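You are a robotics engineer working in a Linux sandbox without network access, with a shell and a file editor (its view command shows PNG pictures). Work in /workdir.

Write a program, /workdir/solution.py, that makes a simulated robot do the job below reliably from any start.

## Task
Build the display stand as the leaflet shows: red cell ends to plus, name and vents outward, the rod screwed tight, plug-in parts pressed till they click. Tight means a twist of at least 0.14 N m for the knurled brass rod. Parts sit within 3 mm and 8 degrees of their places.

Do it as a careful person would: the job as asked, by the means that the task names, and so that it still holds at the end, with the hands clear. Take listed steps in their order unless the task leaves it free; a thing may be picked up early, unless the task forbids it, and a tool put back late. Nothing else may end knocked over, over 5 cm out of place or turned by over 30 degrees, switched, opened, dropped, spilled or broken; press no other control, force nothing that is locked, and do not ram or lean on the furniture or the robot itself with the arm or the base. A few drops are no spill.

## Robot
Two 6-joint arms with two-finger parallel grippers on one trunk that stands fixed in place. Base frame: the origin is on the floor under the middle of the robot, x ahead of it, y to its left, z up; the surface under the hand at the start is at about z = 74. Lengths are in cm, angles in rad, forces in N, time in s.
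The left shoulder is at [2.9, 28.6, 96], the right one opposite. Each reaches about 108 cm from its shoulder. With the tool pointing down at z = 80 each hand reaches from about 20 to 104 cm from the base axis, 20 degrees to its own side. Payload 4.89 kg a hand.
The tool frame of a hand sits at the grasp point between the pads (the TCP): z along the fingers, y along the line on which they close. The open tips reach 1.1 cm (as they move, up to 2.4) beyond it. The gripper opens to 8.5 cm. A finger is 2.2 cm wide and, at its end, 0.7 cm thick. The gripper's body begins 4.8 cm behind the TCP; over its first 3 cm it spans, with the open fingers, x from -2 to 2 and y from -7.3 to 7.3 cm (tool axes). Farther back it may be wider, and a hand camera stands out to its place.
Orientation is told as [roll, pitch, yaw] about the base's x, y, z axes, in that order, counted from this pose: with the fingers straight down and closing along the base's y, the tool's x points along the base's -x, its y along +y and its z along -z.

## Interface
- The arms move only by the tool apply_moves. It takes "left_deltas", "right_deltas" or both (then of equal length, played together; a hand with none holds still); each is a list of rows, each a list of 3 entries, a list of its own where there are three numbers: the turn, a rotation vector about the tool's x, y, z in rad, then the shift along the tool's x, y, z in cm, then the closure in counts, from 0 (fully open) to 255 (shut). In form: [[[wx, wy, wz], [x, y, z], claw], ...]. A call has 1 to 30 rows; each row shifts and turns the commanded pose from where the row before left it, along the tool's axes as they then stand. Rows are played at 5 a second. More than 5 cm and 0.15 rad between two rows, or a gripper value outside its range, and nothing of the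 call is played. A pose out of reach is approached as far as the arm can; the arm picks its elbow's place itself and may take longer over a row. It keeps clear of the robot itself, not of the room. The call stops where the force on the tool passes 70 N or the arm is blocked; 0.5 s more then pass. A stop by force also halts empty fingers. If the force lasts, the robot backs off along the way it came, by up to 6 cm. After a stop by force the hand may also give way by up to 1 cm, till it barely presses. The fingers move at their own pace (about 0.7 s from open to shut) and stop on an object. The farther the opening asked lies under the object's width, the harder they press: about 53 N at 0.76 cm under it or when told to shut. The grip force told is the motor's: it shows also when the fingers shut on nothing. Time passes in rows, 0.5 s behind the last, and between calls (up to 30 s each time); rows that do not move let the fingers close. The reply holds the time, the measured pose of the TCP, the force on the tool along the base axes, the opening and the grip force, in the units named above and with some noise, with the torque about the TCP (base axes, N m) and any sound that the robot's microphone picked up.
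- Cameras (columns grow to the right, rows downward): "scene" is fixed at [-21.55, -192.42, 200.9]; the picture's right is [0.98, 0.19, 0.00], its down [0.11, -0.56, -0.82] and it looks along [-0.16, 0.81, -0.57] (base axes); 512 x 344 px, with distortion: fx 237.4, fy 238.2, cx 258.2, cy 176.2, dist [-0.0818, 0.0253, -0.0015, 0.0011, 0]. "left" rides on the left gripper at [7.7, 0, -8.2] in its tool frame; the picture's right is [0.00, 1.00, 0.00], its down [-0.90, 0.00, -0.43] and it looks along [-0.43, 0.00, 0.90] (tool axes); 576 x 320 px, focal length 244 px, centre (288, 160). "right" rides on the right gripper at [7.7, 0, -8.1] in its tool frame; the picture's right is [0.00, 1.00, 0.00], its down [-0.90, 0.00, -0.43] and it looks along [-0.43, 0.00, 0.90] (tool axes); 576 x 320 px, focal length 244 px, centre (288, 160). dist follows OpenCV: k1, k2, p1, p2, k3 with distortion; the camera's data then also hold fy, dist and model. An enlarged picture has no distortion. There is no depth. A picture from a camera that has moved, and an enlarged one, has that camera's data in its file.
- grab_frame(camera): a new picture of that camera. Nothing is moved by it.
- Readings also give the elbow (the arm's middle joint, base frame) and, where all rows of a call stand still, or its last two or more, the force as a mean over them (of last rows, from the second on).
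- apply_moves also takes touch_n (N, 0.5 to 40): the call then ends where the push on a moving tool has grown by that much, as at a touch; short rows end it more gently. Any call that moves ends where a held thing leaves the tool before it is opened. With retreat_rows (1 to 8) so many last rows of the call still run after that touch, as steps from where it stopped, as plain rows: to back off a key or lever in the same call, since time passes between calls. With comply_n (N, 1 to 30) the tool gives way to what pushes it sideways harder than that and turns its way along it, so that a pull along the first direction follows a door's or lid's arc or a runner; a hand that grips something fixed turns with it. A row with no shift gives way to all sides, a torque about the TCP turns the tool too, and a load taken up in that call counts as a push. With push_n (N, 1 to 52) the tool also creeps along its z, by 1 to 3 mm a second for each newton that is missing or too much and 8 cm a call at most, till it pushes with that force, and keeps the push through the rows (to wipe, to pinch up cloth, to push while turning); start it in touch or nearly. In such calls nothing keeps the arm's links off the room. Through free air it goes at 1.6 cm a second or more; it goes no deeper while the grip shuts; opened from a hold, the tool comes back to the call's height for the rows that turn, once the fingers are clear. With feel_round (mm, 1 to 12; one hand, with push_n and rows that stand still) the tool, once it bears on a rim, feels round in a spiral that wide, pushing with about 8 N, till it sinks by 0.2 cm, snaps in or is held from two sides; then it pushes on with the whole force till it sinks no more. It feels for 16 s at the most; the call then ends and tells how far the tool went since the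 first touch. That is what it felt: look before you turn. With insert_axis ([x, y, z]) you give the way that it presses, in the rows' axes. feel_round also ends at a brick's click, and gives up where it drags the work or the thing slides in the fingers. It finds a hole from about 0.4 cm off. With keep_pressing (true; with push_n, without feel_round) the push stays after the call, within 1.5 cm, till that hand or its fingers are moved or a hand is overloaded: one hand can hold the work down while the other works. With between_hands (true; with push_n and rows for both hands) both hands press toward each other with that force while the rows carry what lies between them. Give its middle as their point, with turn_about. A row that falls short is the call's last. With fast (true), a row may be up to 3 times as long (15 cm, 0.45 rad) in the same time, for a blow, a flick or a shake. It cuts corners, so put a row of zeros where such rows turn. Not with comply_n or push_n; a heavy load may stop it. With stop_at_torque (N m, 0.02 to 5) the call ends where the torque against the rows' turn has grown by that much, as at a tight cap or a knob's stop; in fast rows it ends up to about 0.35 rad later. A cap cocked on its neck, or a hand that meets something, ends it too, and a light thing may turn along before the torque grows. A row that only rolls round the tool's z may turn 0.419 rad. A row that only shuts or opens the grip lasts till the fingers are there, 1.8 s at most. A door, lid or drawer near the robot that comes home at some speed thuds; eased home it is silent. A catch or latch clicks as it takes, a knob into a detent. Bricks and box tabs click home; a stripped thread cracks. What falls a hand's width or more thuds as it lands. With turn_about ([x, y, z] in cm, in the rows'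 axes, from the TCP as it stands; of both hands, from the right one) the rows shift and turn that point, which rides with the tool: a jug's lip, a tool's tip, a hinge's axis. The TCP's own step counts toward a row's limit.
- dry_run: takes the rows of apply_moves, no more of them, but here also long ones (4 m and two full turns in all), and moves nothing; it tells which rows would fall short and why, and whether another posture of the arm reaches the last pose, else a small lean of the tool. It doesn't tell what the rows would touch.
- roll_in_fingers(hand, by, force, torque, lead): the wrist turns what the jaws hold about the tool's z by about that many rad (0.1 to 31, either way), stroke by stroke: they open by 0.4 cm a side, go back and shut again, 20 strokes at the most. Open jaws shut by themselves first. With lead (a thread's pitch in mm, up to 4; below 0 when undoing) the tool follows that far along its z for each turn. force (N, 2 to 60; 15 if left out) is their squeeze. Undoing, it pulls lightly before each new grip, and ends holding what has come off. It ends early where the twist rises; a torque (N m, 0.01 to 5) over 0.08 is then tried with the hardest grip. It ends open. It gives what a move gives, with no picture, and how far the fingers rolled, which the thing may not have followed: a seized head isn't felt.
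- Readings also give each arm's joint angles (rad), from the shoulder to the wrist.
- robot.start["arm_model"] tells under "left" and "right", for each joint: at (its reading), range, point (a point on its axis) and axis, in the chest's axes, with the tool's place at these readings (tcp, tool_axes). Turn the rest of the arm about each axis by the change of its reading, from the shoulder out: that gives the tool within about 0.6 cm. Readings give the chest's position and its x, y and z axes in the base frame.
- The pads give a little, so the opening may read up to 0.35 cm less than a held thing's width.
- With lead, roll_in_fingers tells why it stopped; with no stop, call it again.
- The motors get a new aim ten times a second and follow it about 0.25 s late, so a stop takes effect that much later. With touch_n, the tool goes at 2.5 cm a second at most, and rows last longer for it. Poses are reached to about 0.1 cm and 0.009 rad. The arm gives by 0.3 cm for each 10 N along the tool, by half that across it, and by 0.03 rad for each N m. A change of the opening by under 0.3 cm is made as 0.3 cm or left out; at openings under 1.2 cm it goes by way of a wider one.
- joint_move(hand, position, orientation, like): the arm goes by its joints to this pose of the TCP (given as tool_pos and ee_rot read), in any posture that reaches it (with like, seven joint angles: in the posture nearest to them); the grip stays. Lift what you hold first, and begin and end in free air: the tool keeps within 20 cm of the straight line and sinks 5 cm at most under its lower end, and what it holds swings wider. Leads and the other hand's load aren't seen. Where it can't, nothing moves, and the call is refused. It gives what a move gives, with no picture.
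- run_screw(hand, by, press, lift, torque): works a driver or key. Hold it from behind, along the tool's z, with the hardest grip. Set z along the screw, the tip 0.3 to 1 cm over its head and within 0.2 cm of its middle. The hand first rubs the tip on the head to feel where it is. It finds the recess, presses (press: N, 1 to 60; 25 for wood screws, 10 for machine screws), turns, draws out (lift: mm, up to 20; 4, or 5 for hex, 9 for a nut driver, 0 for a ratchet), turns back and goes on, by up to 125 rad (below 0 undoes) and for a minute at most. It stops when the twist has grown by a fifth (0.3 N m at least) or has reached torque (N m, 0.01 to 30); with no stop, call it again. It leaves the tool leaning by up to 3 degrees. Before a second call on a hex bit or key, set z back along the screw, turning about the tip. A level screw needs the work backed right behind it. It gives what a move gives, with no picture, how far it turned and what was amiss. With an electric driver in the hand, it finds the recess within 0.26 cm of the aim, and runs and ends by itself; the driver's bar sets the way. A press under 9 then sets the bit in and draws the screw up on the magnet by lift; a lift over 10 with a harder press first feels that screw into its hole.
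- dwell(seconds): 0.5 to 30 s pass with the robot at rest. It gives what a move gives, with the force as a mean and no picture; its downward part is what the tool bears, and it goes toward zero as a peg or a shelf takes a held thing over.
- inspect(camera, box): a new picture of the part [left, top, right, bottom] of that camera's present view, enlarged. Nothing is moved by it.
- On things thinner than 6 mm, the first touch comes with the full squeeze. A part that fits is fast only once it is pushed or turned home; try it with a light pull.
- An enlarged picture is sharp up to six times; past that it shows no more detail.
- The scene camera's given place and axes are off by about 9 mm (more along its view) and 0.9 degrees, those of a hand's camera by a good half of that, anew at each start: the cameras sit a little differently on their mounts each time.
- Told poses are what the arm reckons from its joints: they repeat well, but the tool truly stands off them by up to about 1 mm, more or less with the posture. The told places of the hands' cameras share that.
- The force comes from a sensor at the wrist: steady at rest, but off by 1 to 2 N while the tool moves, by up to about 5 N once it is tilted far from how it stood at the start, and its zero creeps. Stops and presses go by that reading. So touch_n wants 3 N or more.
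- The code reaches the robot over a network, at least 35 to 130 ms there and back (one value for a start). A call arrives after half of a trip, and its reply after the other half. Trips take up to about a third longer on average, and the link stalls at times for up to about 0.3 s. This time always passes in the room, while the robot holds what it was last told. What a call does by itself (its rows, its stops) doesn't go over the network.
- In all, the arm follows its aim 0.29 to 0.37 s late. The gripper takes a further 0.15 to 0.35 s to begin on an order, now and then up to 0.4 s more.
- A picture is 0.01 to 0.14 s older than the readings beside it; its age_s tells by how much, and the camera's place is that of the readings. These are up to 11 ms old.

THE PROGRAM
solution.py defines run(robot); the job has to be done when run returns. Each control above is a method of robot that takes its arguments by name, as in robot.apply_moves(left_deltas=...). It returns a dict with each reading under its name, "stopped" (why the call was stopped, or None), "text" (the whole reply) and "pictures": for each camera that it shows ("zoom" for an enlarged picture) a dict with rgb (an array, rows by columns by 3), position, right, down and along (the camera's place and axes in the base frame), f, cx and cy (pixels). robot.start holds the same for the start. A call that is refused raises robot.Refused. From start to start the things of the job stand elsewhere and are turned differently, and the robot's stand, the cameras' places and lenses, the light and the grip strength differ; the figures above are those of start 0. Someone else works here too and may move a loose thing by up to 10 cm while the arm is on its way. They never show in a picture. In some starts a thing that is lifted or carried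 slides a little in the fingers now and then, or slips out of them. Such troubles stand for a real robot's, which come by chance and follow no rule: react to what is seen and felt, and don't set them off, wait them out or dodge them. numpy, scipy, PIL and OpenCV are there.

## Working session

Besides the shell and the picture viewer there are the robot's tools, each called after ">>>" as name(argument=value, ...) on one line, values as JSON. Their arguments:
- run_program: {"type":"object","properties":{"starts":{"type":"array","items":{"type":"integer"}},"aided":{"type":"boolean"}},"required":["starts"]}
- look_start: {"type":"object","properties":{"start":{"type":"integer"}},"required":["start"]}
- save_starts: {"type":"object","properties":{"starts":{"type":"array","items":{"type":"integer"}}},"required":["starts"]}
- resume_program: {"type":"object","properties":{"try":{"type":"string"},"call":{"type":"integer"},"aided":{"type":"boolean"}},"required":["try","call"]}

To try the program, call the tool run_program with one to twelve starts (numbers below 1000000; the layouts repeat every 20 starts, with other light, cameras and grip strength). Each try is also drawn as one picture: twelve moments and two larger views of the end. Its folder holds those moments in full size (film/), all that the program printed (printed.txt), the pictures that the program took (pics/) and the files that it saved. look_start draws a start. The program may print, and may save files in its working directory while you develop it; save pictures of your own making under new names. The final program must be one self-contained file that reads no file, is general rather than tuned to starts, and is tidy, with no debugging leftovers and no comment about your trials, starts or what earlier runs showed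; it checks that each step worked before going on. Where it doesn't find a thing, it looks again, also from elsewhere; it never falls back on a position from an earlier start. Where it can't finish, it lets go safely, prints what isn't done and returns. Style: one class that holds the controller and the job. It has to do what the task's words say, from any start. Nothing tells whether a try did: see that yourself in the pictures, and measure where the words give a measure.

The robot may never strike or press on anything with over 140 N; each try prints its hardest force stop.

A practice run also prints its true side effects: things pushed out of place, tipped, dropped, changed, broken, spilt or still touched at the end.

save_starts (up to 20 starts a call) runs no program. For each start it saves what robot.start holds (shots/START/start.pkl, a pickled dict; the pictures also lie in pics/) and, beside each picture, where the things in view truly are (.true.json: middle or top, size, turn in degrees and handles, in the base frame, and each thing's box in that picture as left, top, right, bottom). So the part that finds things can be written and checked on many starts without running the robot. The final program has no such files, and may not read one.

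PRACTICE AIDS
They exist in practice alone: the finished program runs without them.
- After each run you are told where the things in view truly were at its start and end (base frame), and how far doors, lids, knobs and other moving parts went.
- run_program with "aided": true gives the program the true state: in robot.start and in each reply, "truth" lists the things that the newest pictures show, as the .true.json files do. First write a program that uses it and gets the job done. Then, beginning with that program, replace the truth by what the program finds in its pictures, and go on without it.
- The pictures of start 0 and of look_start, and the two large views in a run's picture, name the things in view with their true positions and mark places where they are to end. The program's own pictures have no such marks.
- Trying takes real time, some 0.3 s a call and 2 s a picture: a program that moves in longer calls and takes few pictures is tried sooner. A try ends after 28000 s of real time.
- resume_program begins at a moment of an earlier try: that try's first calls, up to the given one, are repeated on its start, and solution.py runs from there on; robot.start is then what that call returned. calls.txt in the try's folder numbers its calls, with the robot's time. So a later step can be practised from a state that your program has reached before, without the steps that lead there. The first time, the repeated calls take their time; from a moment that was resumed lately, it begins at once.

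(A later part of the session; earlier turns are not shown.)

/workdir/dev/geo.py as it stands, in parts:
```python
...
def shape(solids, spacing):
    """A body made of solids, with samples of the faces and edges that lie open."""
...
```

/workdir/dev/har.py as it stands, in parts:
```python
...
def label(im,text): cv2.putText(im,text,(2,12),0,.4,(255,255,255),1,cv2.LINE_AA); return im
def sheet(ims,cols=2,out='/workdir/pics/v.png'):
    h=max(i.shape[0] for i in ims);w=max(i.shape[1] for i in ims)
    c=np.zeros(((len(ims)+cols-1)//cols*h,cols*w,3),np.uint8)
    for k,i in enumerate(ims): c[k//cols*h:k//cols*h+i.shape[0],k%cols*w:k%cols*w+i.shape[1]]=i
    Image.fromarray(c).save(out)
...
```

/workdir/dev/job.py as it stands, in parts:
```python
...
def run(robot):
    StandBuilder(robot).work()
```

```bash
cd /workdir/runs && cut -c1-420 011_start0/log.txt
```

```text
survey @0
  #1 t4 apply r n9 {} p[ 41.98 -47.98 108.02] f[0.5, 0.4, -0.6] w8.53 right joints allow a turn about the tool's z of: [3.491, -2.443]
  overview [58. 20.  0.] 0.440 @1
    #2 t6 apply l n6 {} p[ 61.62  20.01 109.33] f[-0.9, -0.9, 1.5] w8.53 left joints allow a turn about the tool's z of: [3.142, -2.793]
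    -> (R) 
  spot_stand (R) -> <[72.248 -3.161 74.9  ] z[0. 0. 1.] y[-0.009  1.     0.   ]> 
  overview [62.994 23.753 74.9  ] @6
    #7 t9 apply l n6 {} p[ 70.74  23.75 111.99] f[-0.2, -0.4, -0.2] w8.53 left joints allow a turn about the tool's z of: [3.142, -2.967]
    -> (R) 
  gauge (R,R) @11
    #12 t12 apply l n11 {} p[72.98 -3.18 93.84] f[-0.3, 0.0, -0.1] w8.53 left joints allow a turn about the tool's z of: [3.316, -2.618]
    #14 t14 apply l n6 {} p[71.87  9.68 91.15] f[-0.2, -0.4, -0.1] w8.53 left joints allow a turn about the tool's z of: [3.316, -2.793]
    #16 t18 apply l n15 {} p[71.05  1.08 93.33] f[0.3, 0.4, -0.1] w8.53 left joints allow a turn about the tool's z of: [2.094, -3.84]
    #18 t22 apply l n16 {} p[64.01 -3.18 91.71] f[0.6, 1.0, -0.1] w8.53 left joints allow a turn about the tool's z of: [3.491, -2.443]
    #20 t26 apply l n16 {} p[71.24 -6.96 93.12] f[-0.2, 0.1, 0.1] w8.53 left joints allow a turn about the tool's z of: [4.712, -1.222]
    #22 t29 apply l n15 {} p[ 71.84 -16.01  91.14] f[0.0, 0.4, 0.1] w8.53 left joints allow a turn about the tool's z of: [3.491, -2.443]
    calibrate left (R,R,R) <[72.248 -3.161 74.9  ] z[0. 0. 1.] y[-0.009  1.     0.   ]> -> (<[72.016 -2.993 74.885] z[-0.003  0.001  1.   ] y[-0.001  1.    -0.001]>,0.89721626) 
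    fit[gauge] stand #8 share 0.90 match 0.79 moved [ 0.001 -0.    -0.009] [ 0.  0. -0.]
    -> <[72.018 -2.993 74.876] z[-0.003  0.001  1.   ] y[-0.     1.    -0.001]> 16s
  #24 t37 apply l n23 {} p[ 41.9   47.89 108.08] f[0.1, -0.2, -0.5] w8.53 left joints allow a turn about the tool's z of: [2.443, -3.491]
  overview [ 58. -20.   0.] 0.440 @24
    #25 t40 apply r n12 {} p[ 61.53 -19.87 109.35] f[-0.3, -0.1, -0.4] w8.53 right joints allow a turn about the tool's z of: [2.793, -3.142]
    -> (R) 
  overview [ 63.025 -29.995  74.87 ] @29
    #30 t43 apply r n6 {} p[ 70.76 -29.98 111.88] f[0.0, 0.2, -0.7] w8.53 right joints allow a turn about the tool's z of: [2.967, -2.967]
    -> (R) 
  gauge (R,R) @34
    #35 t46 apply r n11 {} p[74.31 -2.9  93.62] f[0.0, -0.1, -0.1] w8.53 right joints allow a turn about the tool's z of: [2.618, -3.316]
    #37 t48 apply r n6 {} p[71.48  9.88 91.08] f[0.3, -0.5, -0.2] w8.53 right joints allow a turn about the tool's z of: [2.443, -3.491]
    #39 t52 apply r n15 {} p[70.93  1.25 93.23] f[0.1, 0.0, -0.8] w8.53 right joints allow a turn about the tool's z of: [1.222, -4.712]
    #41 t56 apply r n16 {} p[63.7  -2.96 91.66] f[0.5, -0.1, -0.3] w8.53 right joints allow a turn about the tool's z of: [2.618, -3.491]
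    #43 t60 apply r n16 {} p[70.91 -6.88 93.06] f[-0.1, 0.5, -0.2] w8.53 right joints allow a turn about the tool's z of: [4.014, -1.92]
    #45 t64 apply r n15 {} p[ 71.53 -15.69  91.07] f[-0.2, 0.5, -0.4] w8.53 right joints allow a turn about the tool's z of: [2.793, -3.142]
    calibrate right (R,R,R) <[72.018 -2.993 74.876] z[-0.003  0.001  1.   ] y[-0.     1.    -0.001]> -> (<[72.022 -3.01  74.842] z[-0.009  0.004  1.   ] y[ 0.     1.    -0.004]>,0.88437366) 
    fit[gauge] stand #31 share 0.88 match 0.75 moved [ 0.002  0.002 -0.006] [0.    0.    0.001]
    -> <[72.024 -3.008 74.836] z[-0.009  0.004  1.   ] y[-0.     1.    -0.004]> 16s
install weight @46
  find weight @46
    study weight <[60.603 -4.791 74.822] z[-0.001 -0.015  1.   ] y[-0.262  0.965  0.014]> @46
      #47 t78 apply r n8 {} p[62.39  4.47 90.06] f[-0.2, 0.1, -0.5] w8.53 right joints allow a turn about the tool's z of: [2.443, -3.491]
      #49 t80 apply r n7 {} p[ 62.5  -13.9   90.05] f[0.4, 0.7, -0.5] w8.53 right joints allow a turn about the tool's z of: [2.793, -3.316]
      identify weight (R,R) [60.603 -4.803 75.627] -> 1.04 <[60.617 -4.787 74.875] z[ 0.003 -0.003  1.   ] y[-0.101 -0.995 -0.003]> 
      -> 1.04 <[60.617 -4.787 74.875] z[ 0.003 -0.003  1.   ] y[-0.101 -0.995 -0.003]> 9s
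  plan weight -> step right seat=True w3.98 take<[61.535 -4.649 77.647] z[-0.42  -0.065 -0.905] y[-0.16   0.987  0.004]> give<[72.452 -3.79  78.618] z[-0.203  0.362 -0.91 ] y[0.866 0.5   0.006]> 8s
  pick weight step right seat=True w3.98 take<[61.535 -4.649 77.647] z[-0.42  -0.065 -0.905] y[-0.16   0.987  0.004]> give<[72.452 -3.79  78.618] z[-0.203  0.362 -0.91 ] y[0.866 0.5   0.006]> @50
    #51 t89 apply r n1 {} p[ 62.48 -13.88  90.06] f[0.4, 0.3, -1.0] w6.05 right joints allow a turn about the tool's z of: [2.793, -3.316]
    #52 t91 apply r n6 {} p[63.36 -4.42 81.71] f[0.0, 0.2, -0.3] w6.05 right joints allow a turn about the tool's z of: [2.793, -3.142]
    glance weight @52
      fit[glance] weight #53 share 1.00 match 0.79 moved [-0.032  0.045 -0.028] [ 0.    -0.002 -0.004]
      -> True 
    #54 t94 apply r n10 {'touch_n': 8} p[61.83 -4.52 78.42] f[0.2, 0.3, -0.1] w6.05 right joints allow a turn about the tool's z of: [2.793, -3.142]
    creep <[61.835 -4.558 78.346] z[-0.419 -0.063 -0.906] y[-0.156  0.988  0.003]> 0.450 8 -> 0.067 
    #55 t96 apply r n7 {'touch_n': 5} p[61.51 -4.59 77.69] f[0.1, 0.4, -0.3] w6.05 right joints allow a turn about the tool's z of: [2.793, -3.142]
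    creep <[61.5   -4.608 77.621] z[-0.419 -0.063 -0.906] y[-0.156  0.988  0.003]> 0.150 5 -> 0.069 
    glance weight @55
      fit[glance] weight #56 share 0.96 match 0.40 moved [-0.007 -0.007 -0.016] [-0.003  0.    -0.003]
      -> True 
    #57 t98 apply r n1 {} p[61.52 -4.59 77.7 ] f[0.0, 0.3, -0.2] w3.94 right joints allow a turn about the tool's z of: [2.793, -3.142]
    #58 t100 apply r n5 {} p[61.48 -4.61 81.63] f[0.0, 0.3, -2.4] w3.94 right joints allow a turn about the tool's z of: [2.793, -3.142]
    weigh_up @58
      fit[weigh_up] weight #59 share 0.91 match 0.66 moved [-0.008  0.055 -0.002] [0.001 0.002 0.002]
      -> True 
    -> True 13s
  insert weight <[72.015 -3.004 75.836] z[-0.009  0.004  1.   ] y[-0.966 -0.259 -0.007]> @59
    #60 t103 apply r n15 {} p[72.44 -3.83 89.27] f[-0.5, 0.4, -1.3] w3.94 right joints allow a turn about the tool's z of: [1.745, -4.189]
    weigh_up @60
      fit[weigh_up] weight #61 share 0.96 match 0.78 moved [0.032 0.03  0.022] [ 0.    -0.002  0.   ]
      -> True 
    host_pose weight @61
      fit[host_pose] stand #62 share 0.87 match 0.36 moved [ 0.035  0.033 -0.016] [ 0.  0. -0.]
      -> <[72.057 -2.975 74.82 ] z[-0.008  0.004  1.   ] y[-0.     1.    -0.004]> 
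    #63 t105 apply r n4 {} p[72.43 -3.78 87.24] f[-0.1, -0.1, -0.7] w3.94 right joints allow a turn about the tool's z of: [1.745, -4.189]
    #64 t108 apply r n14 {'touch_n': 4} p[72.42 -3.72 86.29] f[0.2, 0.1, -1.2] w3.94 right joints allow a turn about the tool's z of: [1.745, -4.189]
    creep <[72.473 -3.82  86.25 ] z[-0.204  0.361 -0.91 ] y[0.863 0.505 0.007]> 0.080 4 -> 0.043 3s
    #65 t110 apply r n25 {'touch_n': 4} p[72.46 -3.73 85.15] f[0.0, -0.1, -1.1] w3.94 right joints allow a turn about the tool's z of: [1.745, -4.189] | stopped in row 6 (right hand): the force on the tool changed by as much as was asked; the commanded pose now lies on the row's line, as far along as the tool got
    creep <[72.473 -3.82  79.1  ] z[-0.204  0.361 -0.91 ] y[0.863 0.505 0.007]> 0.300 4 -> 6.050 
    #66 t117 apply r n30 {'touch_n': 4} p[72.47 -3.74 82.97] f[-0.2, -0.3, -1.0] w3.94 right joints allow a turn about the tool's z of: [1.745, -4.189]
    #67 t121 apply r n30 {'touch_n': 4} p[72.47 -3.74 81.83] f[0.0, -0.5, -1.0] w3.94 right joints allow a turn about the tool's z of: [1.745, -4.189] | stopped in row 17 (right hand): the force on the tool changed by as much as was asked; the commanded pose now lies on the row's line, as far along as the tool got
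    creep <[72.473 -3.82  78.5  ] z[-0.204  0.361 -0.91 ] y[0.863 0.505 0.007]> 0.080 4 -> 3.331 20s
    push 30 @67
      #68 t142 apply r n8 {'push_n': 30, 'insert_axis': '[-0.42  -0.005  0.908]', 'feel_round': 3} p[72.37 -4.14 78.51] f[1.4, 6.3, 8.0] w3.94 right joints allow a turn about the tool's z of: [1.745, -4.189] | the right tool went since the first touch: [-0.13, -0.41, -0.16]
    release @68
      #69 t144 apply r n1 {} p[72.38 -4.14 78.51] f[-0.2, 0.1, 0.3] w4.76 right joints allow a turn about the tool's z of: [1.745, -4.189]
      #70 t146 apply r n6 {} p[73.37 -6.13 82.11] f[-0.4, 0.2, 0.1] w4.76 right joints allow a turn about the tool's z of: [1.745, -4.189]
    glance weight @70
      fit[glance] weight #71 share 0.98 match -0.59 moved [-0.01  -0.025  0.115] [-0.008 -0.006  0.015]
      -> True 
    -> True 79s
install front cell @71
  #72 t150 apply r n19 {} p[ 41.95 -47.84 108.25] f[0.5, 0.4, -0.9] w4.76 right joints allow a turn about the tool's z of: [3.491, -2.443]
  find front cell @72
    study front cell <[66.921 21.08  75.711] z[0.031 0.003 1.   ] y[-0.003  1.    -0.003]> @72
      #73 t153 apply l n12 {} p[68.8  30.26 90.44] f[-0.4, 0.0, 0.4] w8.53 left joints allow a turn about the tool's z of: [2.967, -2.967]
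      #75 t155 apply l n7 {} p[68.77 11.83 90.39] f[-0.1, 0.5, 0.1] w8.53 left joints allow a turn about the tool's z of: [3.316, -2.793]
      identify cell (R,R) [66.921 21.1   75.711] -> 1.24 <[66.946 21.068 75.601] z[-0.393  0.009  0.919] y[ 0.    1.   -0.01]> 
      -> 1.24 <[66.946 21.068 75.601] z[-0.393  0.009  0.919] y[ 0.    1.   -0.01]> 4s
  plan front cell -> step left seat=True w1.42 take<[66.921 21.088 77.7  ] z[ 0.012 -0.01  -1.   ] y[ 1.    -0.     0.012]> give<[70.104  2.51  79.065] z[ 0.003 -0.001 -1.   ] y[1.    0.    0.003]> 
  pick front cell step left seat=True w1.42 take<[66.921 21.088 77.7  ] z[ 0.012 -0.01  -1.   ] y[ 1.    -0.     0.012]> give<[70.104  2.51  79.065] z[ 0.003 -0.001 -1.   ] y[1.    0.    0.003]> @76
    #77 t158 apply l n1 {} p[68.76 11.8  90.4 ] f[-0.2, 0.1, 0.8] w3.43 left joints allow a turn about the tool's z of: [3.316, -2.793]
    #78 t162 apply l n17 {} p[66.89 21.13 82.25] f[-0.2, 0.0, 0.4] w3.43 left joints allow a turn about the tool's z of: [1.571, -4.363]
    glance front cell @78
      fit[glance] cell #79 share 0.86 match 0.84 moved [ 0.038  0.011 -0.006] [0.008 0.002 0.004]
      -> True 
    #80 t165 apply l n10 {'touch_n': 8} p[66.91 21.09 78.58] f[0.0, -0.3, 0.7] w3.43 left joints allow a turn about the tool's z of: [1.571, -4.363]
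    creep <[66.955 21.083 78.493] z[ 0.01  -0.002 -1.   ] y[1.    0.003 0.01 ]> 0.450 8 -> 0.088 
    #81 t167 apply l n7 {'touch_n': 5} p[66.96 21.08 77.74] f[0.1, -0.2, 0.5] w3.43 left joints allow a turn about the tool's z of: [1.571, -4.363]
    creep <[66.963 21.082 77.693] z[ 0.01  -0.002 -1.   ] y[1.    0.003 0.01 ]> 0.150 5 -> 0.047 
    glance front cell @81
      fit[glance] cell #82 share 0.94 match 0.60 moved [-0.027  0.02   0.025] [ 0.016  0.001 -0.004]
      -> True 
    #83 t168 apply l n1 {} p[66.98 21.07 77.75] f[0.9, 0.3, 0.6] w1.43 left joints allow a turn about the tool's z of: [1.571, -4.363]
    #84 t170 apply l n5 {} p[66.91 21.08 81.75] f[0.1, 0.3, -0.1] w1.39 left joints allow a turn about the tool's z of: [1.571, -4.363]
    weigh_up @84
      fit[weigh_up] cell #85 share 0.97 match 0.36 moved [-0.011 -0.006 -0.029] [-0.002 -0.003  0.007]
      -> True 
    -> True 11s
  insert front cell <[70.11   2.508 76.966] z[-0.385  0.001  0.923] y[-0.     1.    -0.001]> @85
    #86 t173 apply l n11 {} p[70.04  2.51 82.71] f[0.0, 0.0, 0.1] w1.39 left joints allow a turn about the tool's z of: [1.745, -4.189]
    weigh_up @86
      fit[weigh_up] cell #87 share 0.94 match 0.45 moved [-0.011  0.007 -0.024] [-0.002  0.     0.001]
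      -> True 
    host_pose front cell @87
      fit[host_pose] stand #88 share 0.54 match 0.64 moved [-0.122 -0.018 -0.029] [-0.     0.    -0.001]
      -> <[71.894 -3.012 74.848] z[-0.002  0.001  1.   ] y[ 0.001  1.    -0.001]> 
    #89 t175 apply l n4 {} p[69.97  2.51 80.75] f[0.0, 0.0, 0.3] w1.39 left joints allow a turn about the tool's z of: [1.745, -4.189]
    #90 t178 apply l n14 {'touch_n': 4} p[69.97  2.45 79.77] f[0.1, -1.0, 1.3] w1.39 left joints allow a turn about the tool's z of: [1.745, -4.189] | stopped in row 14 (left hand): the force on the tool changed by as much as was asked; the commanded pose now lies on the row's line, as far along as the tool got
    creep <[69.983  2.515 79.671] z[-0.002 -0.013 -1.   ] y[ 1.     0.002 -0.002]> 0.080 4 -> 0.099 6s
    #91 t180 apply l n3 {'touch_n': 4} p[69.97  2.45 79.73] f[0.3, -0.7, 0.9] w1.39 left joints allow a turn about the tool's z of: [1.745, -4.189] | stopped in row 3 (left hand): the force on the tool changed by as much as was asked; the commanded pose now lies on the row's line, as far along as the tool got
    creep <[69.983  2.515 79.471] z[-0.002 -0.013 -1.   ] y[ 1.     0.002 -0.002]> 0.300 4 -> 0.267 
    #92 t181 apply l n12 {'touch_n': 4} p[70.01  2.44 79.7 ] f[0.9, -0.4, 0.4] w1.39 left joints allow a turn about the tool's z of: [1.745, -4.189] | stopped in row 4 (left hand): the force on the tool changed by as much as was asked; the commanded pose now lies on the row's line, as far along as the tool got
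    creep <[69.983  2.515 78.871] z[-0.002 -0.013 -1.   ] y[ 1.     0.002 -0.002]> 0.080 4 -> 0.832 
    push 30 @92
      #93 t186 apply l n8 {'push_n': 30, 'insert_axis': '[0.016 0.002 1.   ]', 'feel_round': 3} p[69.99  2.42 79.12] f[0.2, 0.2, 2.0] w1.39 left joints allow a turn about the tool's z of: [1.745, -4.189] | the left tool went since the first touch: [-0.03, -0.02, -0.52] | heard: snap | stopped in row 8 (left hand): it sank and bears again, or is held from two sides; the commanded pose is now the measured one
    release @93
      #94 t188 apply l n1 {} p[70.06  2.44 79.1 ] f[-0.3, -0.3, 0.6] w2.21 left joints allow a turn about the tool's z of: [1.745, -4.189]
      #95 t190 apply l n6 {} p[69.98  2.51 83.62] f[0.0, 0.1, -0.1] w2.21 left joints allow a turn about the tool's z of: [1.745, -4.189]
    glance front cell @95
      fit[glance] cell #96 share 0.96 match 0.82 moved [-0.015 -0.005  0.077] [ 0.014 -0.002  0.004]
      -> True 
    -> True 29s
install back cell @96
  find back cell @96
    study back cell <[62.184 11.805 75.71 ] z[-0.024  0.019  1.   ] y[-0.596 -0.803  0.001]> @96
      #97 t193 apply l n14 {} p[64.06 21.04 90.3 ] f[0.1, -0.4, -0.4] w2.21 left joints allow a turn about the tool's z of: [3.142, -2.793]
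      #99 t195 apply l n7 {} p[64.01  2.53 90.36] f[0.0, 0.4, 0.4] w2.21 left joints allow a turn about the tool's z of: [3.316, -2.618]
      identify cell (R,R) [62.172 11.789 75.71 ] -> 1.26 <[62.203 11.803 75.616] z[-0.007  0.008  1.   ] y[-0.599 -0.801  0.003]> 
      -> 1.26 <[62.203 11.803 75.616] z[-0.007  0.008  1.   ] y[-0.599 -0.801  0.003]> 4s
  plan back cell -> step left seat=True w1.42 take<[62.189 11.821 77.714] z[ 0.007 -0.008 -1.   ] y[-0.801  0.599 -0.01 ]> give<[73.904  2.511 79.077] z[ 0.003 -0.001 -1.   ] y[1.    0.    0.003]> 
  pick back cell step left seat=True w1.42 take<[62.189 11.821 77.714] z[ 0.007 -0.008 -1.   ] y[-0.801  0.599 -0.01 ]> give<[73.904  2.511 79.077] z[ 0.003 -0.001 -1.   ] y[1.    0.    0.003]> @100
    #101 t197 apply l n1 {} p[64.02  2.55 90.36] f[0.1, 0.2, -0.1] w3.4 left joints allow a turn about the tool's z of: [3.316, -2.618]
    #102 t200 apply l n10 {} p[62.17 11.83 82.22] f[0.0, -0.3, 0.1] w3.4 left joints allow a turn about the tool's z of: [4.189, -1.745]
    glance back cell @102
      fit[glance] cell #103 share 0.97 match 0.84 moved [-0.04  -0.056  0.006] [-0.013  0.01  -0.   ]
      -> True 
    #104 t203 apply l n10 {'touch_n': 8} p[62.23 11.77 78.54] f[-0.1, -0.1, 0.5] w3.4 left joints allow a turn about the tool's z of: [4.189, -1.745]
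    creep <[62.173 11.809 78.52 ] z[-0.003 -0.021 -1.   ] y[-0.801  0.599 -0.01 ]> 0.450 8 -> 0.020 
    #105 t205 apply l n7 {'touch_n': 5} p[62.22 11.78 77.78] f[0.1, -0.5, 0.3] w3.4 left joints allow a turn about the tool's z of: [4.189, -1.745]
    creep <[62.17  11.792 77.72 ] z[-0.003 -0.021 -1.   ] y[-0.801  0.599 -0.01 ]> 0.150 5 -> 0.062 
    glance back cell @105
      fit[glance] cell #106 share 0.89 match 0.76 moved [ 0.014  0.006 -0.027] [ 0.002 -0.003 -0.001]
      -> True 
    #107 t207 apply l n1 {} p[62.23 11.78 77.78] f[0.2, -0.6, 0.7] w1.39 left joints allow a turn about the tool's z of: [4.189, -1.745]
    #108 t208 apply l n5 {} p[62.17 11.79 81.77] f[-0.2, -0.2, -0.1] w1.39 left joints allow a turn about the tool's z of: [4.189, -1.745]
    weigh_up @108
      fit[weigh_up] cell #109 share 0.99 match 0.62 moved [-0.01   0.012  0.035] [-0.002  0.003 -0.001]
      -> True 
    -> True 11s
  insert back cell <[73.91   2.509 76.978] z[-0.003  0.001  1.   ] y[-0.     1.    -0.001]> @109
    #110 t214 apply l n26 {} p[73.91  2.5  82.7 ] f[0.0, -0.1, 0.2] w1.39 left joints allow a turn about the tool's z of: [1.745, -4.189]
    weigh_up @110
      fit[weigh_up] cell #111 share 0.91 match 0.46 moved [-0.017  0.009  0.025] [ 0.002 -0.001  0.001]
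      -> True 
    host_pose back cell @111
      fit[host_pose] stand #112 share 0.51 match 0.50 moved [-0.12  -0.05  -0.012] [-0.     0.     0.001]
      -> <[71.897 -3.044 74.864] z[-0.003  0.001  1.   ] y[-0.001  1.    -0.001]> 
    #113 t216 apply l n4 {} p[73.81  2.49 80.71] f[-0.1, -0.5, 0.3] w1.39 left joints allow a turn about the tool's z of: [1.745, -4.189]
    #114 t220 apply l n14 {'touch_n': 4} p[73.82  2.41 79.77] f[0.1, -0.7, 0.7] w1.39 left joints allow a turn about the tool's z of: [1.745, -4.189] | stopped in row 14 (left hand): the force on the tool changed by as much as was asked; the commanded pose now lies on the row's line, as far along as the tool got
    creep <[73.771  2.438 79.7  ] z[-0.001  0.    -1.   ] y[ 1.    -0.    -0.001]> 0.080 4 -> 0.070 6s
    #115 t221 apply l n2 {'touch_n': 4} p[73.83  2.41 79.72] f[-0.1, -0.3, -0.1] w1.39 left joints allow a turn about the tool's z of: [1.745, -4.189] | stopped in row 2 (left hand): the force on the tool changed by as much as was asked; the commanded pose now lies on the row's line, as far along as the tool got
    creep <[73.771  2.438 79.5  ] z[-0.001  0.    -1.   ] y[ 1.    -0.    -0.001]> 0.300 4 -> 0.228 
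    #116 t223 apply l n12 {'touch_n': 4} p[73.82  2.41 79.72] f[-0.1, -0.2, 1.1] w1.39 left joints allow a turn about the tool's z of: [1.745, -4.189] | stopped in row 5 (left hand): the force on the tool changed by as much as was asked; the commanded pose now lies on the row's line, as far along as the tool got
    creep <[73.771  2.438 78.9  ] z[-0.001  0.    -1.   ] y[ 1.    -0.    -0.001]> 0.080 4 -> 0.821 
    push 30 @116
      #117 t226 apply l n8 {'push_n': 30, 'insert_axis': '[0.    0.005 1.   ]', 'feel_round': 3} p[73.79  2.35 79.15] f[-0.8, -1.4, 1.4] w1.39 left joints allow a turn about the tool's z of: [1.745, -4.189] | the left tool went since the first touch: [-0.01, -0.03, -0.52] | heard: snap | stopped in row 8 (left hand): it sank and bears again, or is held from two sides; the commanded pose is now the measured one
    release @117
      #118 t227 apply l n1 {} p[73.79  2.37 79.15] f[0.2, -0.3, 0.5] w2.18 left joints allow a turn about the tool's z of: [1.745, -4.189]
      #119 t229 apply l n6 {} p[73.83  2.35 83.64] f[0.2, -0.3, -0.1] w2.18 left joints allow a turn about the tool's z of: [1.745, -4.189]
    glance back cell @119
      fit[glance] cell #120 share 0.95 match 0.87 moved [ 0.006 -0.007  0.044] [ 0.004 -0.003 -0.002]
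      -> True 
    -> True 29s
install dimmer @120
END {'weight': '<[-0.197 -0.231  0.957] z[ 0.049 -0.016  0.999] y[-0.97  -0.239  0.043]>', 'front cell': '<[-2.01   5.393  2.197] z[-0.39  -0.022  0.92 ] y[-0.014  1.     0.019]>', 'back cell': '<[1.794 5.389 2.18 ] z[ 0.001 -0.02   1.   ] y[-0.003  1.     0.02 ]>', 'dimmer': '<[-13.6    26.202   2.064] z[-0.822 -0.319 -0.471] y[-0.367  0.93   0.01 ]>', 'relay': '<[17.992 37.772 -0.045] z[-0.006 -0.014  1.   ] y[-0.9
```

```bash
cd /workdir/runs && cut -c1-330 011_start1/log.txt | tail -n +14
```

```text
    #18 t22 apply l n16 {} p[58.35  1.69 91.69] f[-1.4, 0.6, 0.0] w8.53 left joints allow a turn about the tool's z of: [3.491, -2.443] | head pan, tilt: [0.03, 0.853]
    #20 t26 apply l n16 {} p[65.64 -2.1  93.15] f[-0.1, 1.0, -0.7] w8.53 left joints allow a turn about the tool's z of: [4.712, -1.222] | head pan, tilt: [0.03, 0.853]
    #22 t30 apply l n15 {} p[ 66.26 -11.13  91.1 ] f[-0.4, 0.5, -0.4] w8.53 left joints allow a turn about the tool's z of: [3.491, -2.443] | head pan, tilt: [0.03, 0.853]
    calibrate left (R,R,R) <[66.647  1.687 74.9  ] z[0. 0. 1.] y[0. 1. 0.]> -> (<[67.015  2.134 74.869] z[-0.003 -0.001  1.   ] y[-0.001  1.     0.001]>,0.8502944) 
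    fit[gauge] stand #8 share 0.85 match 0.76 moved [ 0.002 -0.001 -0.02 ] [ 0.  0. -0.]
    -> <[67.017  2.133 74.849] z[-0.003 -0.001  1.   ] y[-0.001  1.     0.001]> 16s
  #24 t37 apply l n21 {} p[ 41.98  48.01 107.91] f[0.4, 0.1, -0.2] w8.53 left joints allow a turn about the tool's z of: [2.443, -3.491] | head pan, tilt: [0.03, 0.853]
  overview [ 58. -20.   0.] 0.440 @24
    #25 t40 apply r n12 {} p[ 61.59 -19.94 109.36] f[0.3, -0.7, -0.1] w8.53 right joints allow a turn about the tool's z of: [2.793, -3.142] | head pan, tilt: [0.03, 0.853]
    -> (R) 
  overview [ 58.038 -24.874  74.804] @29
    #30 t43 apply r n6 {} p[ 65.78 -24.85 111.86] f[-0.3, 0.5, 0.3] w8.53 right joints allow a turn about the tool's z of: [2.967, -2.967] | head pan, tilt: [0.03, 0.853]
    -> (R) 
  gauge (R,R) @34
    #35 t46 apply r n11 {} p[69.35  2.13 93.64] f[-0.3, -0.5, 0.2] w8.53 right joints allow a turn about the tool's z of: [2.618, -3.316] | head pan, tilt: [0.03, 0.853]
    #37 t48 apply r n6 {} p[66.59 15.01 91.04] f[-0.7, -0.2, 0.9] w8.53 right joints allow a turn about the tool's z of: [2.443, -3.665] | head pan, tilt: [0.03, 0.853]
    #39 t52 apply r n15 {} p[65.98  6.37 93.27] f[-0.5, 0.7, 0.5] w8.53 right joints allow a turn about the tool's z of: [1.222, -4.887] | head pan, tilt: [0.03, 0.853]
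    #41 t56 apply r n16 {} p[58.65  2.2  91.66] f[-0.9, 0.8, 0.7] w8.53 right joints allow a turn about the tool's z of: [2.443, -3.491] | head pan, tilt: [0.03, 0.853]
    #43 t60 apply r n16 {} p[65.88 -1.72 93.09] f[-0.9, 0.3, 0.3] w8.53 right joints allow a turn about the tool's z of: [3.84, -2.094] | head pan, tilt: [0.03, 0.853]
    #45 t64 apply r n15 {} p[ 66.56 -10.7   90.97] f[-0.4, 0.3, 0.2] w8.53 right joints allow a turn about the tool's z of: [2.793, -3.316] | head pan, tilt: [0.03, 0.853]
    calibrate right (R,R,R) <[67.017  2.133 74.849] z[-0.003 -0.001  1.   ] y[-0.001  1.     0.001]> -> (<[67.023  2.163 74.963] z[ 0.003 -0.003  1.   ] y[-0.001  1.     0.003]>,0.8155934) 
    fit[gauge] stand #31 share 0.81 match 0.77 moved [0.006 0.001 0.035] [-0.    -0.    -0.001]
    -> <[67.028  2.163 74.998] z[ 0.003 -0.003  1.   ] y[-0.001  1.     0.003]> 16s
install weight @46
  find weight @46
    study weight <[52.274 -7.971 74.478] z[-0.194 -0.019  0.981] y[0.844 0.506 0.177]> @46
      #47 t74 apply r n7 {} p[53.99  1.28 89.75] f[0.0, 0.0, 0.2] w8.53 right joints allow a turn about the tool's z of: [2.443, -3.491] | head pan, tilt: [0.03, 0.853]
      #49 t77 apply r n7 {} p[ 53.96 -17.08  89.72] f[-0.6, 0.6, 0.3] w8.53 right joints allow a turn about the tool's z of: [2.793, -3.142] | head pan, tilt: [0.03, 0.853]
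      identify weight (R,R) [52.117 -7.986 75.268] -> 1.15 <[52.374 -8.049 74.675] z[-0.287  0.005  0.958] y[0.351 0.931 0.1  ]> 
      -> 1.15 <[52.374 -8.049 74.675] z[-0.287  0.005  0.958] y[0.351 0.931 0.1  ]> 7s
  plan weight -> step right seat=True w3.98 take<[52.4  -8.37 77.58] z[-0.117  0.149 -0.982] y[0.351 0.931 0.1  ]> give<[67.5    1.354 78.768] z[-0.214  0.369 -0.904] y[ 0.866  0.501 -0.001]> 4s
  pick weight step right seat=True w3.98 take<[52.4  -8.37 77.58] z[-0.117  0.149 -0.982] y[0.351 0.931 0.1  ]> give<[67.5    1.354 78.768] z[-0.214  0.369 -0.904] y[ 0.866  0.501 -0.001]> @50
    #51 t83 apply r n1 {} p[ 53.96 -17.09  89.72] f[-0.6, 0.5, 0.5] w6.05 right joints allow a turn about the tool's z of: [2.793, -3.142] | head pan, tilt: [0.03, 0.853]
    #52 t85 apply r n6 {} p[52.85 -9.03 81.98] f[0.0, -0.6, 0.0] w6.05 right joints allow a turn about the tool's z of: [2.269, -3.665] | head pan, tilt: [0.03, 0.853]
    glance weight @52
      fit[glance] weight #53 share 0.93 match 0.79 moved [ 0.049 -0.006  0.004] [ 0.003  0.007 -0.001]
      -> True 
    #54 t88 apply r n10 {'touch_n': 8} p[52.51 -8.47 78.35] f[-0.6, 0.0, 0.1] w6.05 right joints allow a turn about the tool's z of: [2.269, -3.665] | head pan, tilt: [0.03, 0.853]
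    creep <[52.563 -8.505 78.366] z[-0.124  0.152 -0.981] y[0.352 0.93  0.1  ]> 0.450 8 -> -0.025 
    #55 t90 apply r n7 {'touch_n': 5} p[52.37 -8.38 77.61] f[-0.4, 0.6, 0.4] w6.05 right joints allow a turn about the tool's z of: [2.269, -3.665] | head pan, tilt: [0.03, 0.853]
    creep <[52.464 -8.383 77.581] z[-0.124  0.152 -0.981] y[0.352 0.93  0.1  ]> 0.150 5 -> 0.019 
    glance weight @55
      fit[glance] weight #56 share 0.91 match 0.61 moved [0.011 0.026 0.004] [ 0.005 -0.005 -0.001]
      -> True 
    #57 t91 apply r n1 {} p[52.37 -8.39 77.61] f[-0.6, -0.2, 0.3] w3.92 right joints allow a turn about the tool's z of: [2.269, -3.665] | head pan, tilt: [0.03, 0.853]
    #58 t93 apply r n5 {} p[52.38 -8.39 81.61] f[-0.7, 0.4, -1.9] w3.92 right joints allow a turn about the tool's z of: [2.269, -3.665] | head pan, tilt: [0.03, 0.853]
    weigh_up @58
      fit[weigh_up] weight #59 share 0.82 match 0.36 moved [ 0.094  0.086 -0.038] [-0.012 -0.024 -0.005]
      -> True 
    -> True 11s
  insert weight <[67.031  2.16  75.998] z[ 0.003 -0.003  1.   ] y[ 0.866  0.501 -0.001]> @59
    #60 t95 apply r n7 {} p[67.35  1.3  89.37] f[-0.5, 0.0, -1.8] w3.92 right joints allow a turn about the tool's z of: [1.745, -4.363] | head pan, tilt: [0.03, 0.853]
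    weigh_up @60
      fit[weigh_up] weight #61 share 0.85 match 0.81 moved [-0.041 -0.029  0.022] [ 0.02   0.001 -0.002]
      -> True 
    host_pose weight @61
      fit[host_pose] stand #62 share 0.77 match 0.37 moved [ 0.095 -0.025 -0.02 ] [-0.    -0.     0.001]
      -> <[67.123  2.137 74.978] z[ 0.003 -0.003  1.   ] y[-0.001  1.     0.003]> 
    #63 t97 apply r n4 {} p[67.5   1.32 87.29] f[-0.9, 0.0, -2.1] w3.92 right joints allow a turn about the tool's z of: [1.745, -4.363] | head pan, tilt: [0.03, 0.853]
    #64 t100 apply r n14 {'touch_n': 4} p[67.5   1.36 86.27] f[-0.2, -0.1, -1.0] w3.92 right joints allow a turn about the tool's z of: [1.745, -4.363] | head pan, tilt: [0.03, 0.853]
    creep <[67.467  1.29  86.307] z[-0.232  0.377 -0.897] y[ 0.862  0.507 -0.01 ]> 0.080 4 -> -0.036 5s
    #65 t102 apply r n25 {'touch_n': 4} p[67.48  1.32 85.44] f[-0.2, -0.1, 0.5] w3.92 right joints allow a turn about the tool's z of: [1.745, -4.363] | head pan, tilt: [0.03, 0.853] | stopped in row 6 (right hand): the force on the tool changed by as much as was asked; the commanded pose now lies on the row's line, as far along
    creep <[67.467  1.29  79.157] z[-0.232  0.377 -0.897] y[ 0.862  0.507 -0.01 ]> 0.300 4 -> 6.283 3s
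    #66 t104 apply r n30 {'touch_n': 4} p[67.47  1.32 85.44] f[-0.4, 0.4, 0.9] w3.92 right joints allow a turn about the tool's z of: [1.745, -4.363] | head pan, tilt: [0.03, 0.853] | stopped in row 5 (right hand): the force on the tool changed by as much as was asked; the commanded pose now lies on the row's line, as far along 
    creep <[67.467  1.29  78.557] z[-0.232  0.377 -0.897] y[ 0.862  0.507 -0.01 ]> 0.080 4 -> 6.883 
    push 30 @66
      #67 t110 apply r n8 {'push_n': 30, 'insert_axis': '[-0.445  0.011  0.896]', 'feel_round': 3} p[67.55  1.24 78.77] f[-1.2, -0.2, 1.6] w3.92 right joints allow a turn about the tool's z of: [1.745, -4.363] | the right tool went since the first touch: [0.08, -0.09, -6.65] | head pan, tilt: [0.03, 0.853] | stopped in row 8 (ri
    release @67
      #68 t111 apply r n1 {} p[67.55  1.24 78.76] f[-0.4, -0.4, -0.2] w4.85 right joints allow a turn about the tool's z of: [1.745, -4.363] | head pan, tilt: [0.03, 0.853]
      #69 t113 apply r n6 {} p[68.71 -0.5  82.68] f[-1.0, -0.2, 0.0] w4.85 right joints allow a turn about the tool's z of: [1.745, -4.189] | head pan, tilt: [0.03, 0.853]
    glance weight @69
      fit[glance] weight #70 share 1.00 match -0.51 moved [-0.052 -0.022  0.073] [-0.002 -0.003 -0.005]
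      -> True 
    -> True 30s
install front cell @70
  find front cell @70
    study front cell <[54.292 -0.276 75.671] z[0.046 0.034 0.998] y[ 0.676 -0.737 -0.006]> @70
      #71 t117 apply r n16 {} p[56.15  9.01 90.28] f[-0.6, -0.4, -0.2] w4.85 right joints allow a turn about the tool's z of: [2.443, -3.665] | head pan, tilt: [0.03, 0.853]
      #73 t120 apply r n7 {} p[56.17 -9.48 90.25] f[-0.6, 0.2, 0.6] w4.85 right joints allow a turn about the tool's z of: [2.618, -3.316] | head pan, tilt: [0.03, 0.853]
      identify cell (R,R) [54.306 -0.29  75.671] -> 1.18 <[54.266 -0.286 75.718] z[0.121 0.1   0.988] y[ 0.677 -0.735 -0.008]> 
      -> 1.18 <[54.266 -0.286 75.718] z[0.121 0.1   0.988] y[ 0.677 -0.735 -0.008]> 4s
  plan front cell -> step right seat=True w1.42 take<[54.319 -0.262 77.816] z[-0.025 -0.012 -1.   ] y[-0.735 -0.677  0.026]> give<[65.136  7.648 79.22 ] z[-0.003  0.003 -1.   ] y[ 1.     0.001 -0.003]> 
  pick front cell step right seat=True w1.42 take<[54.319 -0.262 77.816] z[-0.025 -0.012 -1.   ] y[-0.735 -0.677  0.026]> give<[65.136  7.648 79.22 ] z[-0.003  0.003 -1.   ] y[ 1.     0.001 -0.003]> @74
    #75 t122 apply r n1 {} p[56.17 -9.49 90.27] f[-0.6, 0.3, 0.3] w3.45 right joints allow a turn about the tool's z of: [2.618, -3.316] | head pan, tilt: [0.03, 0.853]
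    #76 t127 apply r n25 {} p[54.41 -0.24 82.33] f[-0.6, 0.0, 0.0] w3.45 right joints allow a turn about the tool's z of: [4.887, -1.222] | head pan, tilt: [0.03, 0.853]
    glance front cell @76
      fit[glance] cell #77 share 0.84 match 0.85 moved [-0.022 -0.099 -0.001] [-0.018 -0.014  0.004]
      -> True 
    #78 t130 apply r n10 {'touch_n': 8} p[54.24 -0.33 78.65] f[-0.8, 0.1, 0.7] w3.45 right joints allow a turn about the tool's z of: [4.712, -1.222] | head pan, tilt: [0.03, 0.853]
    creep <[54.275 -0.299 78.614] z[-0.011 -0.03  -0.999] y[-0.733 -0.68   0.028]> 0.450 8 -> 0.034 
    #79 t132 apply r n7 {'touch_n': 5} p[54.23 -0.38 77.79] f[-1.0, 0.1, 0.6] w3.45 right joints allow a turn about the tool's z of: [4.712, -1.222] | head pan, tilt: [0.03, 0.853]
    creep <[54.266 -0.323 77.814] z[-0.011 -0.03  -0.999] y[-0.733 -0.68   0.028]> 0.150 5 -> -0.025 
    glance front cell @79
      fit[glance] cell #80 share 0.71 match 0.67 moved [-0.021 -0.027  0.01 ] [0.002 0.003 0.002]
      -> True 
    #81 t134 apply r n1 {} p[54.23 -0.38 77.79] f[-1.1, 0.1, 0.7] w1.4 right joints allow a turn about the tool's z of: [4.712, -1.222] | head pan, tilt: [0.03, 0.853]
    #82 t136 apply r n5 {} p[54.23 -0.38 81.82] f[-0.8, 0.1, -0.6] w1.4 right joints allow a turn about the tool's z of: [4.712, -1.222] | head pan, tilt: [0.03, 0.853]
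    weigh_up @82
      fit[weigh_up] cell #83 share 0.76 match 0.40 moved [-0.039 -0.06  -0.011] [-0.    -0.001  0.002]
      -> True 
    -> True 12s
  insert front cell <[65.13   7.655 77.121] z[-0.128 -0.003  0.992] y[-0.001  1.     0.003]> @83
    #84 t142 apply r n30 {} p[63.65  6.57 85.8 ] f[-0.8, 0.0, -0.1] w1.4 right joints allow a turn about the tool's z of: [1.396, -4.538] | head pan, tilt: [0.03, 0.853]
    #85 t145 apply r n8 {} p[65.04  7.62 82.81] f[-0.6, 0.2, 0.4] w1.4 right joints allow a turn about the tool's z of: [0.873, -5.061] | head pan, tilt: [0.03, 0.853]
    weigh_up @85
      fit[weigh_up] cell #86 share 0.71 match 0.39 moved [-0.067  0.069  0.02 ] [0.015 0.    0.004]
      -> True 
    host_pose front cell @86
      fit[host_pose] stand #87 share 0.85 match 0.66 moved [ 0.087 -0.082 -0.042] [-0.     0.    -0.001]
      -> <[67.114  2.079 74.955] z[ 0.003 -0.003  1.   ] y[-0.     1.     0.003]> 
    #88 t147 apply r n4 {} p[65.12  7.44 80.66] f[-1.0, 0.3, 0.3] w1.4 right joints allow a turn about the tool's z of: [0.873, -5.061] | head pan, tilt: [0.03, 0.853]
    #89 t150 apply r n14 {'touch_n': 4} p[65.12  7.56 79.83] f[0.6, 0.9, -0.3] w1.4 right joints allow a turn about the tool's z of: [0.873, -5.061] | head pan, tilt: [0.03, 0.853] | stopped in row 14 (right hand): the force on the tool changed by as much as was asked; the commanded pose now lies on the row's line, as far along 
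    creep <[65.073  7.47  79.686] z[-0.006 -0.005 -1.   ] y[ 1.    -0.008 -0.006]> 0.080 4 -> 0.144 6s
    push 30 @89
      #90 t158 apply r n8 {'push_n': 30, 'insert_axis': '[0.005 0.01  1.   ]', 'feel_round': 3} p[65.19  7.6  78.79] f[-1.2, 0.5, 2.2] w1.4 right joints allow a turn about the tool's z of: [0.873, -5.061] | the right tool went since the first touch: [0.01, 0.0, -0.97] | head pan, tilt: [0.03, 0.853] | heard: snap | stopped in ro
    release @90
      #91 t160 apply r n1 {} p[65.19  7.6  78.78] f[-0.6, 0.1, 0.7] w2.25 right joints allow a turn about the tool's z of: [0.873, -5.061] | head pan, tilt: [0.03, 0.853]
      #92 t162 apply r n6 {} p[65.27  7.6  83.23] f[-0.6, 0.1, -0.1] w2.25 right joints allow a turn about the tool's z of: [0.873, -5.061] | head pan, tilt: [0.03, 0.853]
    glance front cell @92
      fit[glance] cell #93 share 0.71 match 0.88 moved [-0.128 -0.214  0.059] [-0.012 -0.001 -0.005]
      -> True 
    -> True 39s
install back cell @93
  #94 t167 apply r n23 {} p[ 42.05 -48.09 107.84] f[-0.7, 0.7, 0.0] w2.25 right joints allow a turn about the tool's z of: [3.491, -2.443] | head pan, tilt: [0.03, 0.853]
  find back cell @94
    study back cell <[49.894 28.027 74.593] z[-0.027 -0.136  0.99 ] y[ 0.988 -0.156  0.006]> @94
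      #95 t170 apply l n9 {} p[51.7  37.26 89.21] f[-0.6, 0.3, 0.2] w8.53 left joints allow a turn about the tool's z of: [2.793, -3.142] | head pan, tilt: [0.03, 0.853]
      #97 t172 apply l n7 {} p[51.79 18.71 89.18] f[-0.5, 0.8, -0.8] w8.53 left joints allow a turn about the tool's z of: [3.142, -2.793] | head pan, tilt: [0.03, 0.853]
      identify cell (R,R) [49.914 28.024 74.593] -> 1.23 <[49.855 28.067 74.682] z[-0.004 -0.028  1.   ] y[ 0.988 -0.155 -0.   ]> 
      -> 1.23 <[49.855 28.067 74.682] z[-0.004 -0.028  1.   ] y[ 0.988 -0.155 -0.   ]> 3s
  plan back cell -> step left seat=True w1.42 take<[49.891 28.295 76.919] z[-0.016 -0.101 -0.995] y[-0.154 -0.983  0.103]> give<[68.901  7.631 79.207] z[ 0.003  0.001 -1.   ] y[1.    0.001 0.003]> 
  pick back cell step left seat=True w1.42 take<[49.891 28.295 76.919] z[-0.016 -0.101 -0.995] y[-0.154 -0.983  0.103]> give<[68.901  7.631 79.207] z[ 0.003  0.001 -1.   ] y[1.    0.001 0.003]> @98
    #99 t174 apply l n1 {} p[51.8  18.73 89.19] f[-0.7, 0.6, -0.7] w3.4 left joints allow a turn about the tool's z of: [3.142, -2.793] | head pan, tilt: [0.03, 0.853]
    #100 t181 apply l n30 {} p[50.02 28.5  81.53] f[-0.8, 0.2, 0.4] w3.4 left joints allow a turn about the tool's z of: [5.76, -0.175] | head pan, tilt: [0.03, 0.853]
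    #101 t182 apply l n2 {} p[50.01 28.8  81.35] f[-0.7, 0.5, -0.8] w3.4 left joints allow a turn about the tool's z of: [5.934, 0.0] | head pan, tilt: [0.03, 0.853]
    glance back cell @101
      fit[glance] cell #102 share 0.87 match 0.80 moved [ 0.017 -0.095 -0.002] [-0.005 -0.017  0.   ]
      -> True 
    #103 t185 apply l n10 {'touch_n': 8} p[49.88 28.34 77.69] f[-0.7, 0.8, 0.0] w3.4 left joints allow a turn about the tool's z of: [5.934, 0.0] | head pan, tilt: [0.03, 0.853]
    creep <[49.869 28.295 77.711] z[ 0.001 -0.106 -0.994] y[-0.156 -0.982  0.104]> 0.450 8 -> -0.015 
    #104 t187 apply l n7 {'touch_n': 5} p[49.89 28.25 76.91] f[-0.6, 0.2, -0.4] w3.4 left joints allow a turn about the tool's z of: [5.934, 0.0] | head pan, tilt: [0.03, 0.853]
    creep <[49.87  28.21  76.916] z[ 0.001 -0.106 -0.994] y[-0.156 -0.982  0.104]> 0.150 5 -> -0.000 
    glance back cell @104
      fit[glance] cell #105 share 0.86 match 0.63 moved [ 0.005 -0.015 -0.002] [-0.002  0.003  0.003]
      -> True 
    #106 t189 apply l n1 {} p[49.89 28.25 76.91] f[-0.6, 0.2, -0.3] w1.4 left joints allow a turn about the tool's z of: [5.934, 0.0] | head pan, tilt: [0.03, 0.853]
    #107 t190 apply l n5 {} p[49.83 28.24 80.93] f[-0.5, 0.6, -0.7] w1.4 left joints allow a turn about the tool's z of: [5.934, 0.0] | head pan, tilt: [0.03, 0.853]
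    weigh_up @107
      fit[weigh_up] cell #108 share 0.92 match 0.48 moved [-0.018 -0.027 -0.019] [-0.001  0.002  0.004]
      -> True 
    -> True 11s
  insert back cell <[68.907  7.633 76.958] z[ 0.128 -0.001  0.992] y[-0.001  1.     0.001]> @108
    #109 t192 apply l n30 {} p[50.61 27.45 84.91] f[-0.7, 0.9, 0.2] w0.4 left joints allow a turn about the tool's z of: [5.76, -0.175] | head pan, tilt: [0.03, 0.853] | stopped in row 4 (left hand): the held thing left the tool; the commanded pose is now the measured one
    -> False 
END {'weight': '<[ 0.085 -0.056  1.086] z[ 0.011 -0.014  1.   ] y[ 0.866  0.5   -0.003]>', 'front cell': '<[-1.837  5.323  1.818] z[-0.123  0.018  0.992] y[ 0.012  1.    -0.016]>', 'back cell': '<[-17.121  25.837  -0.145] z[-0.015 -0.02   1.   ] y[ 0.988 -0.153  0.012]>', 'dimmer': '<[-4.268 29.374  1.919] z[ 0.089  0.943 -0.321
```

```bash
cd /workdir/dev && cat > mont.py <<'E'
import sys,glob,cv2,numpy as np
cols=int(sys.argv[1]); size=int(sys.argv[2]); files=[f for p in sys.argv[3:] for f in sorted(glob.glob(p))]
ims=[]
for f in files:
    im=cv2.imread(f)
    if '/pics/' in f and 'scene' not in f: im=np.ascontiguousarray(im[::-1,::-1])
    sc=size/im.shape[1]; im=cv2.resize(im,None,fx=sc,fy=sc,interpolation=cv2.INTER_AREA if sc<1 else cv2.INTER_CUBIC)
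    p=f.split('/'); run=[x for x in p if '_start' in x]
    cv2.putText(im,(run[0].split('start')[1]+' ' if run else '')+p[-1].replace('fit_','')[:-4],(2,12),0,.4,(255,255,255),1,cv2.LINE_AA); ims.append(im)
h=max(i.shape[0] for i in ims);w=max(i.shape[1] for i in ims)
c=np.zeros(((len(ims)+cols-1)//cols*h,cols*w,3),np.uint8)
for k,i in enumerate(ims): c[k//cols*h:k//cols*h+i.shape[0],k%cols*w:k%cols*w+i.shape[1]]=i
cv2.imwrite('/workdir/pics/v.png',c); print(len(ims),c.shape)
E
python3 mont.py 4 320 '../runs/011_start1/fit_00[5-9]*'
```

```text
12 (960, 1280, 3)
```

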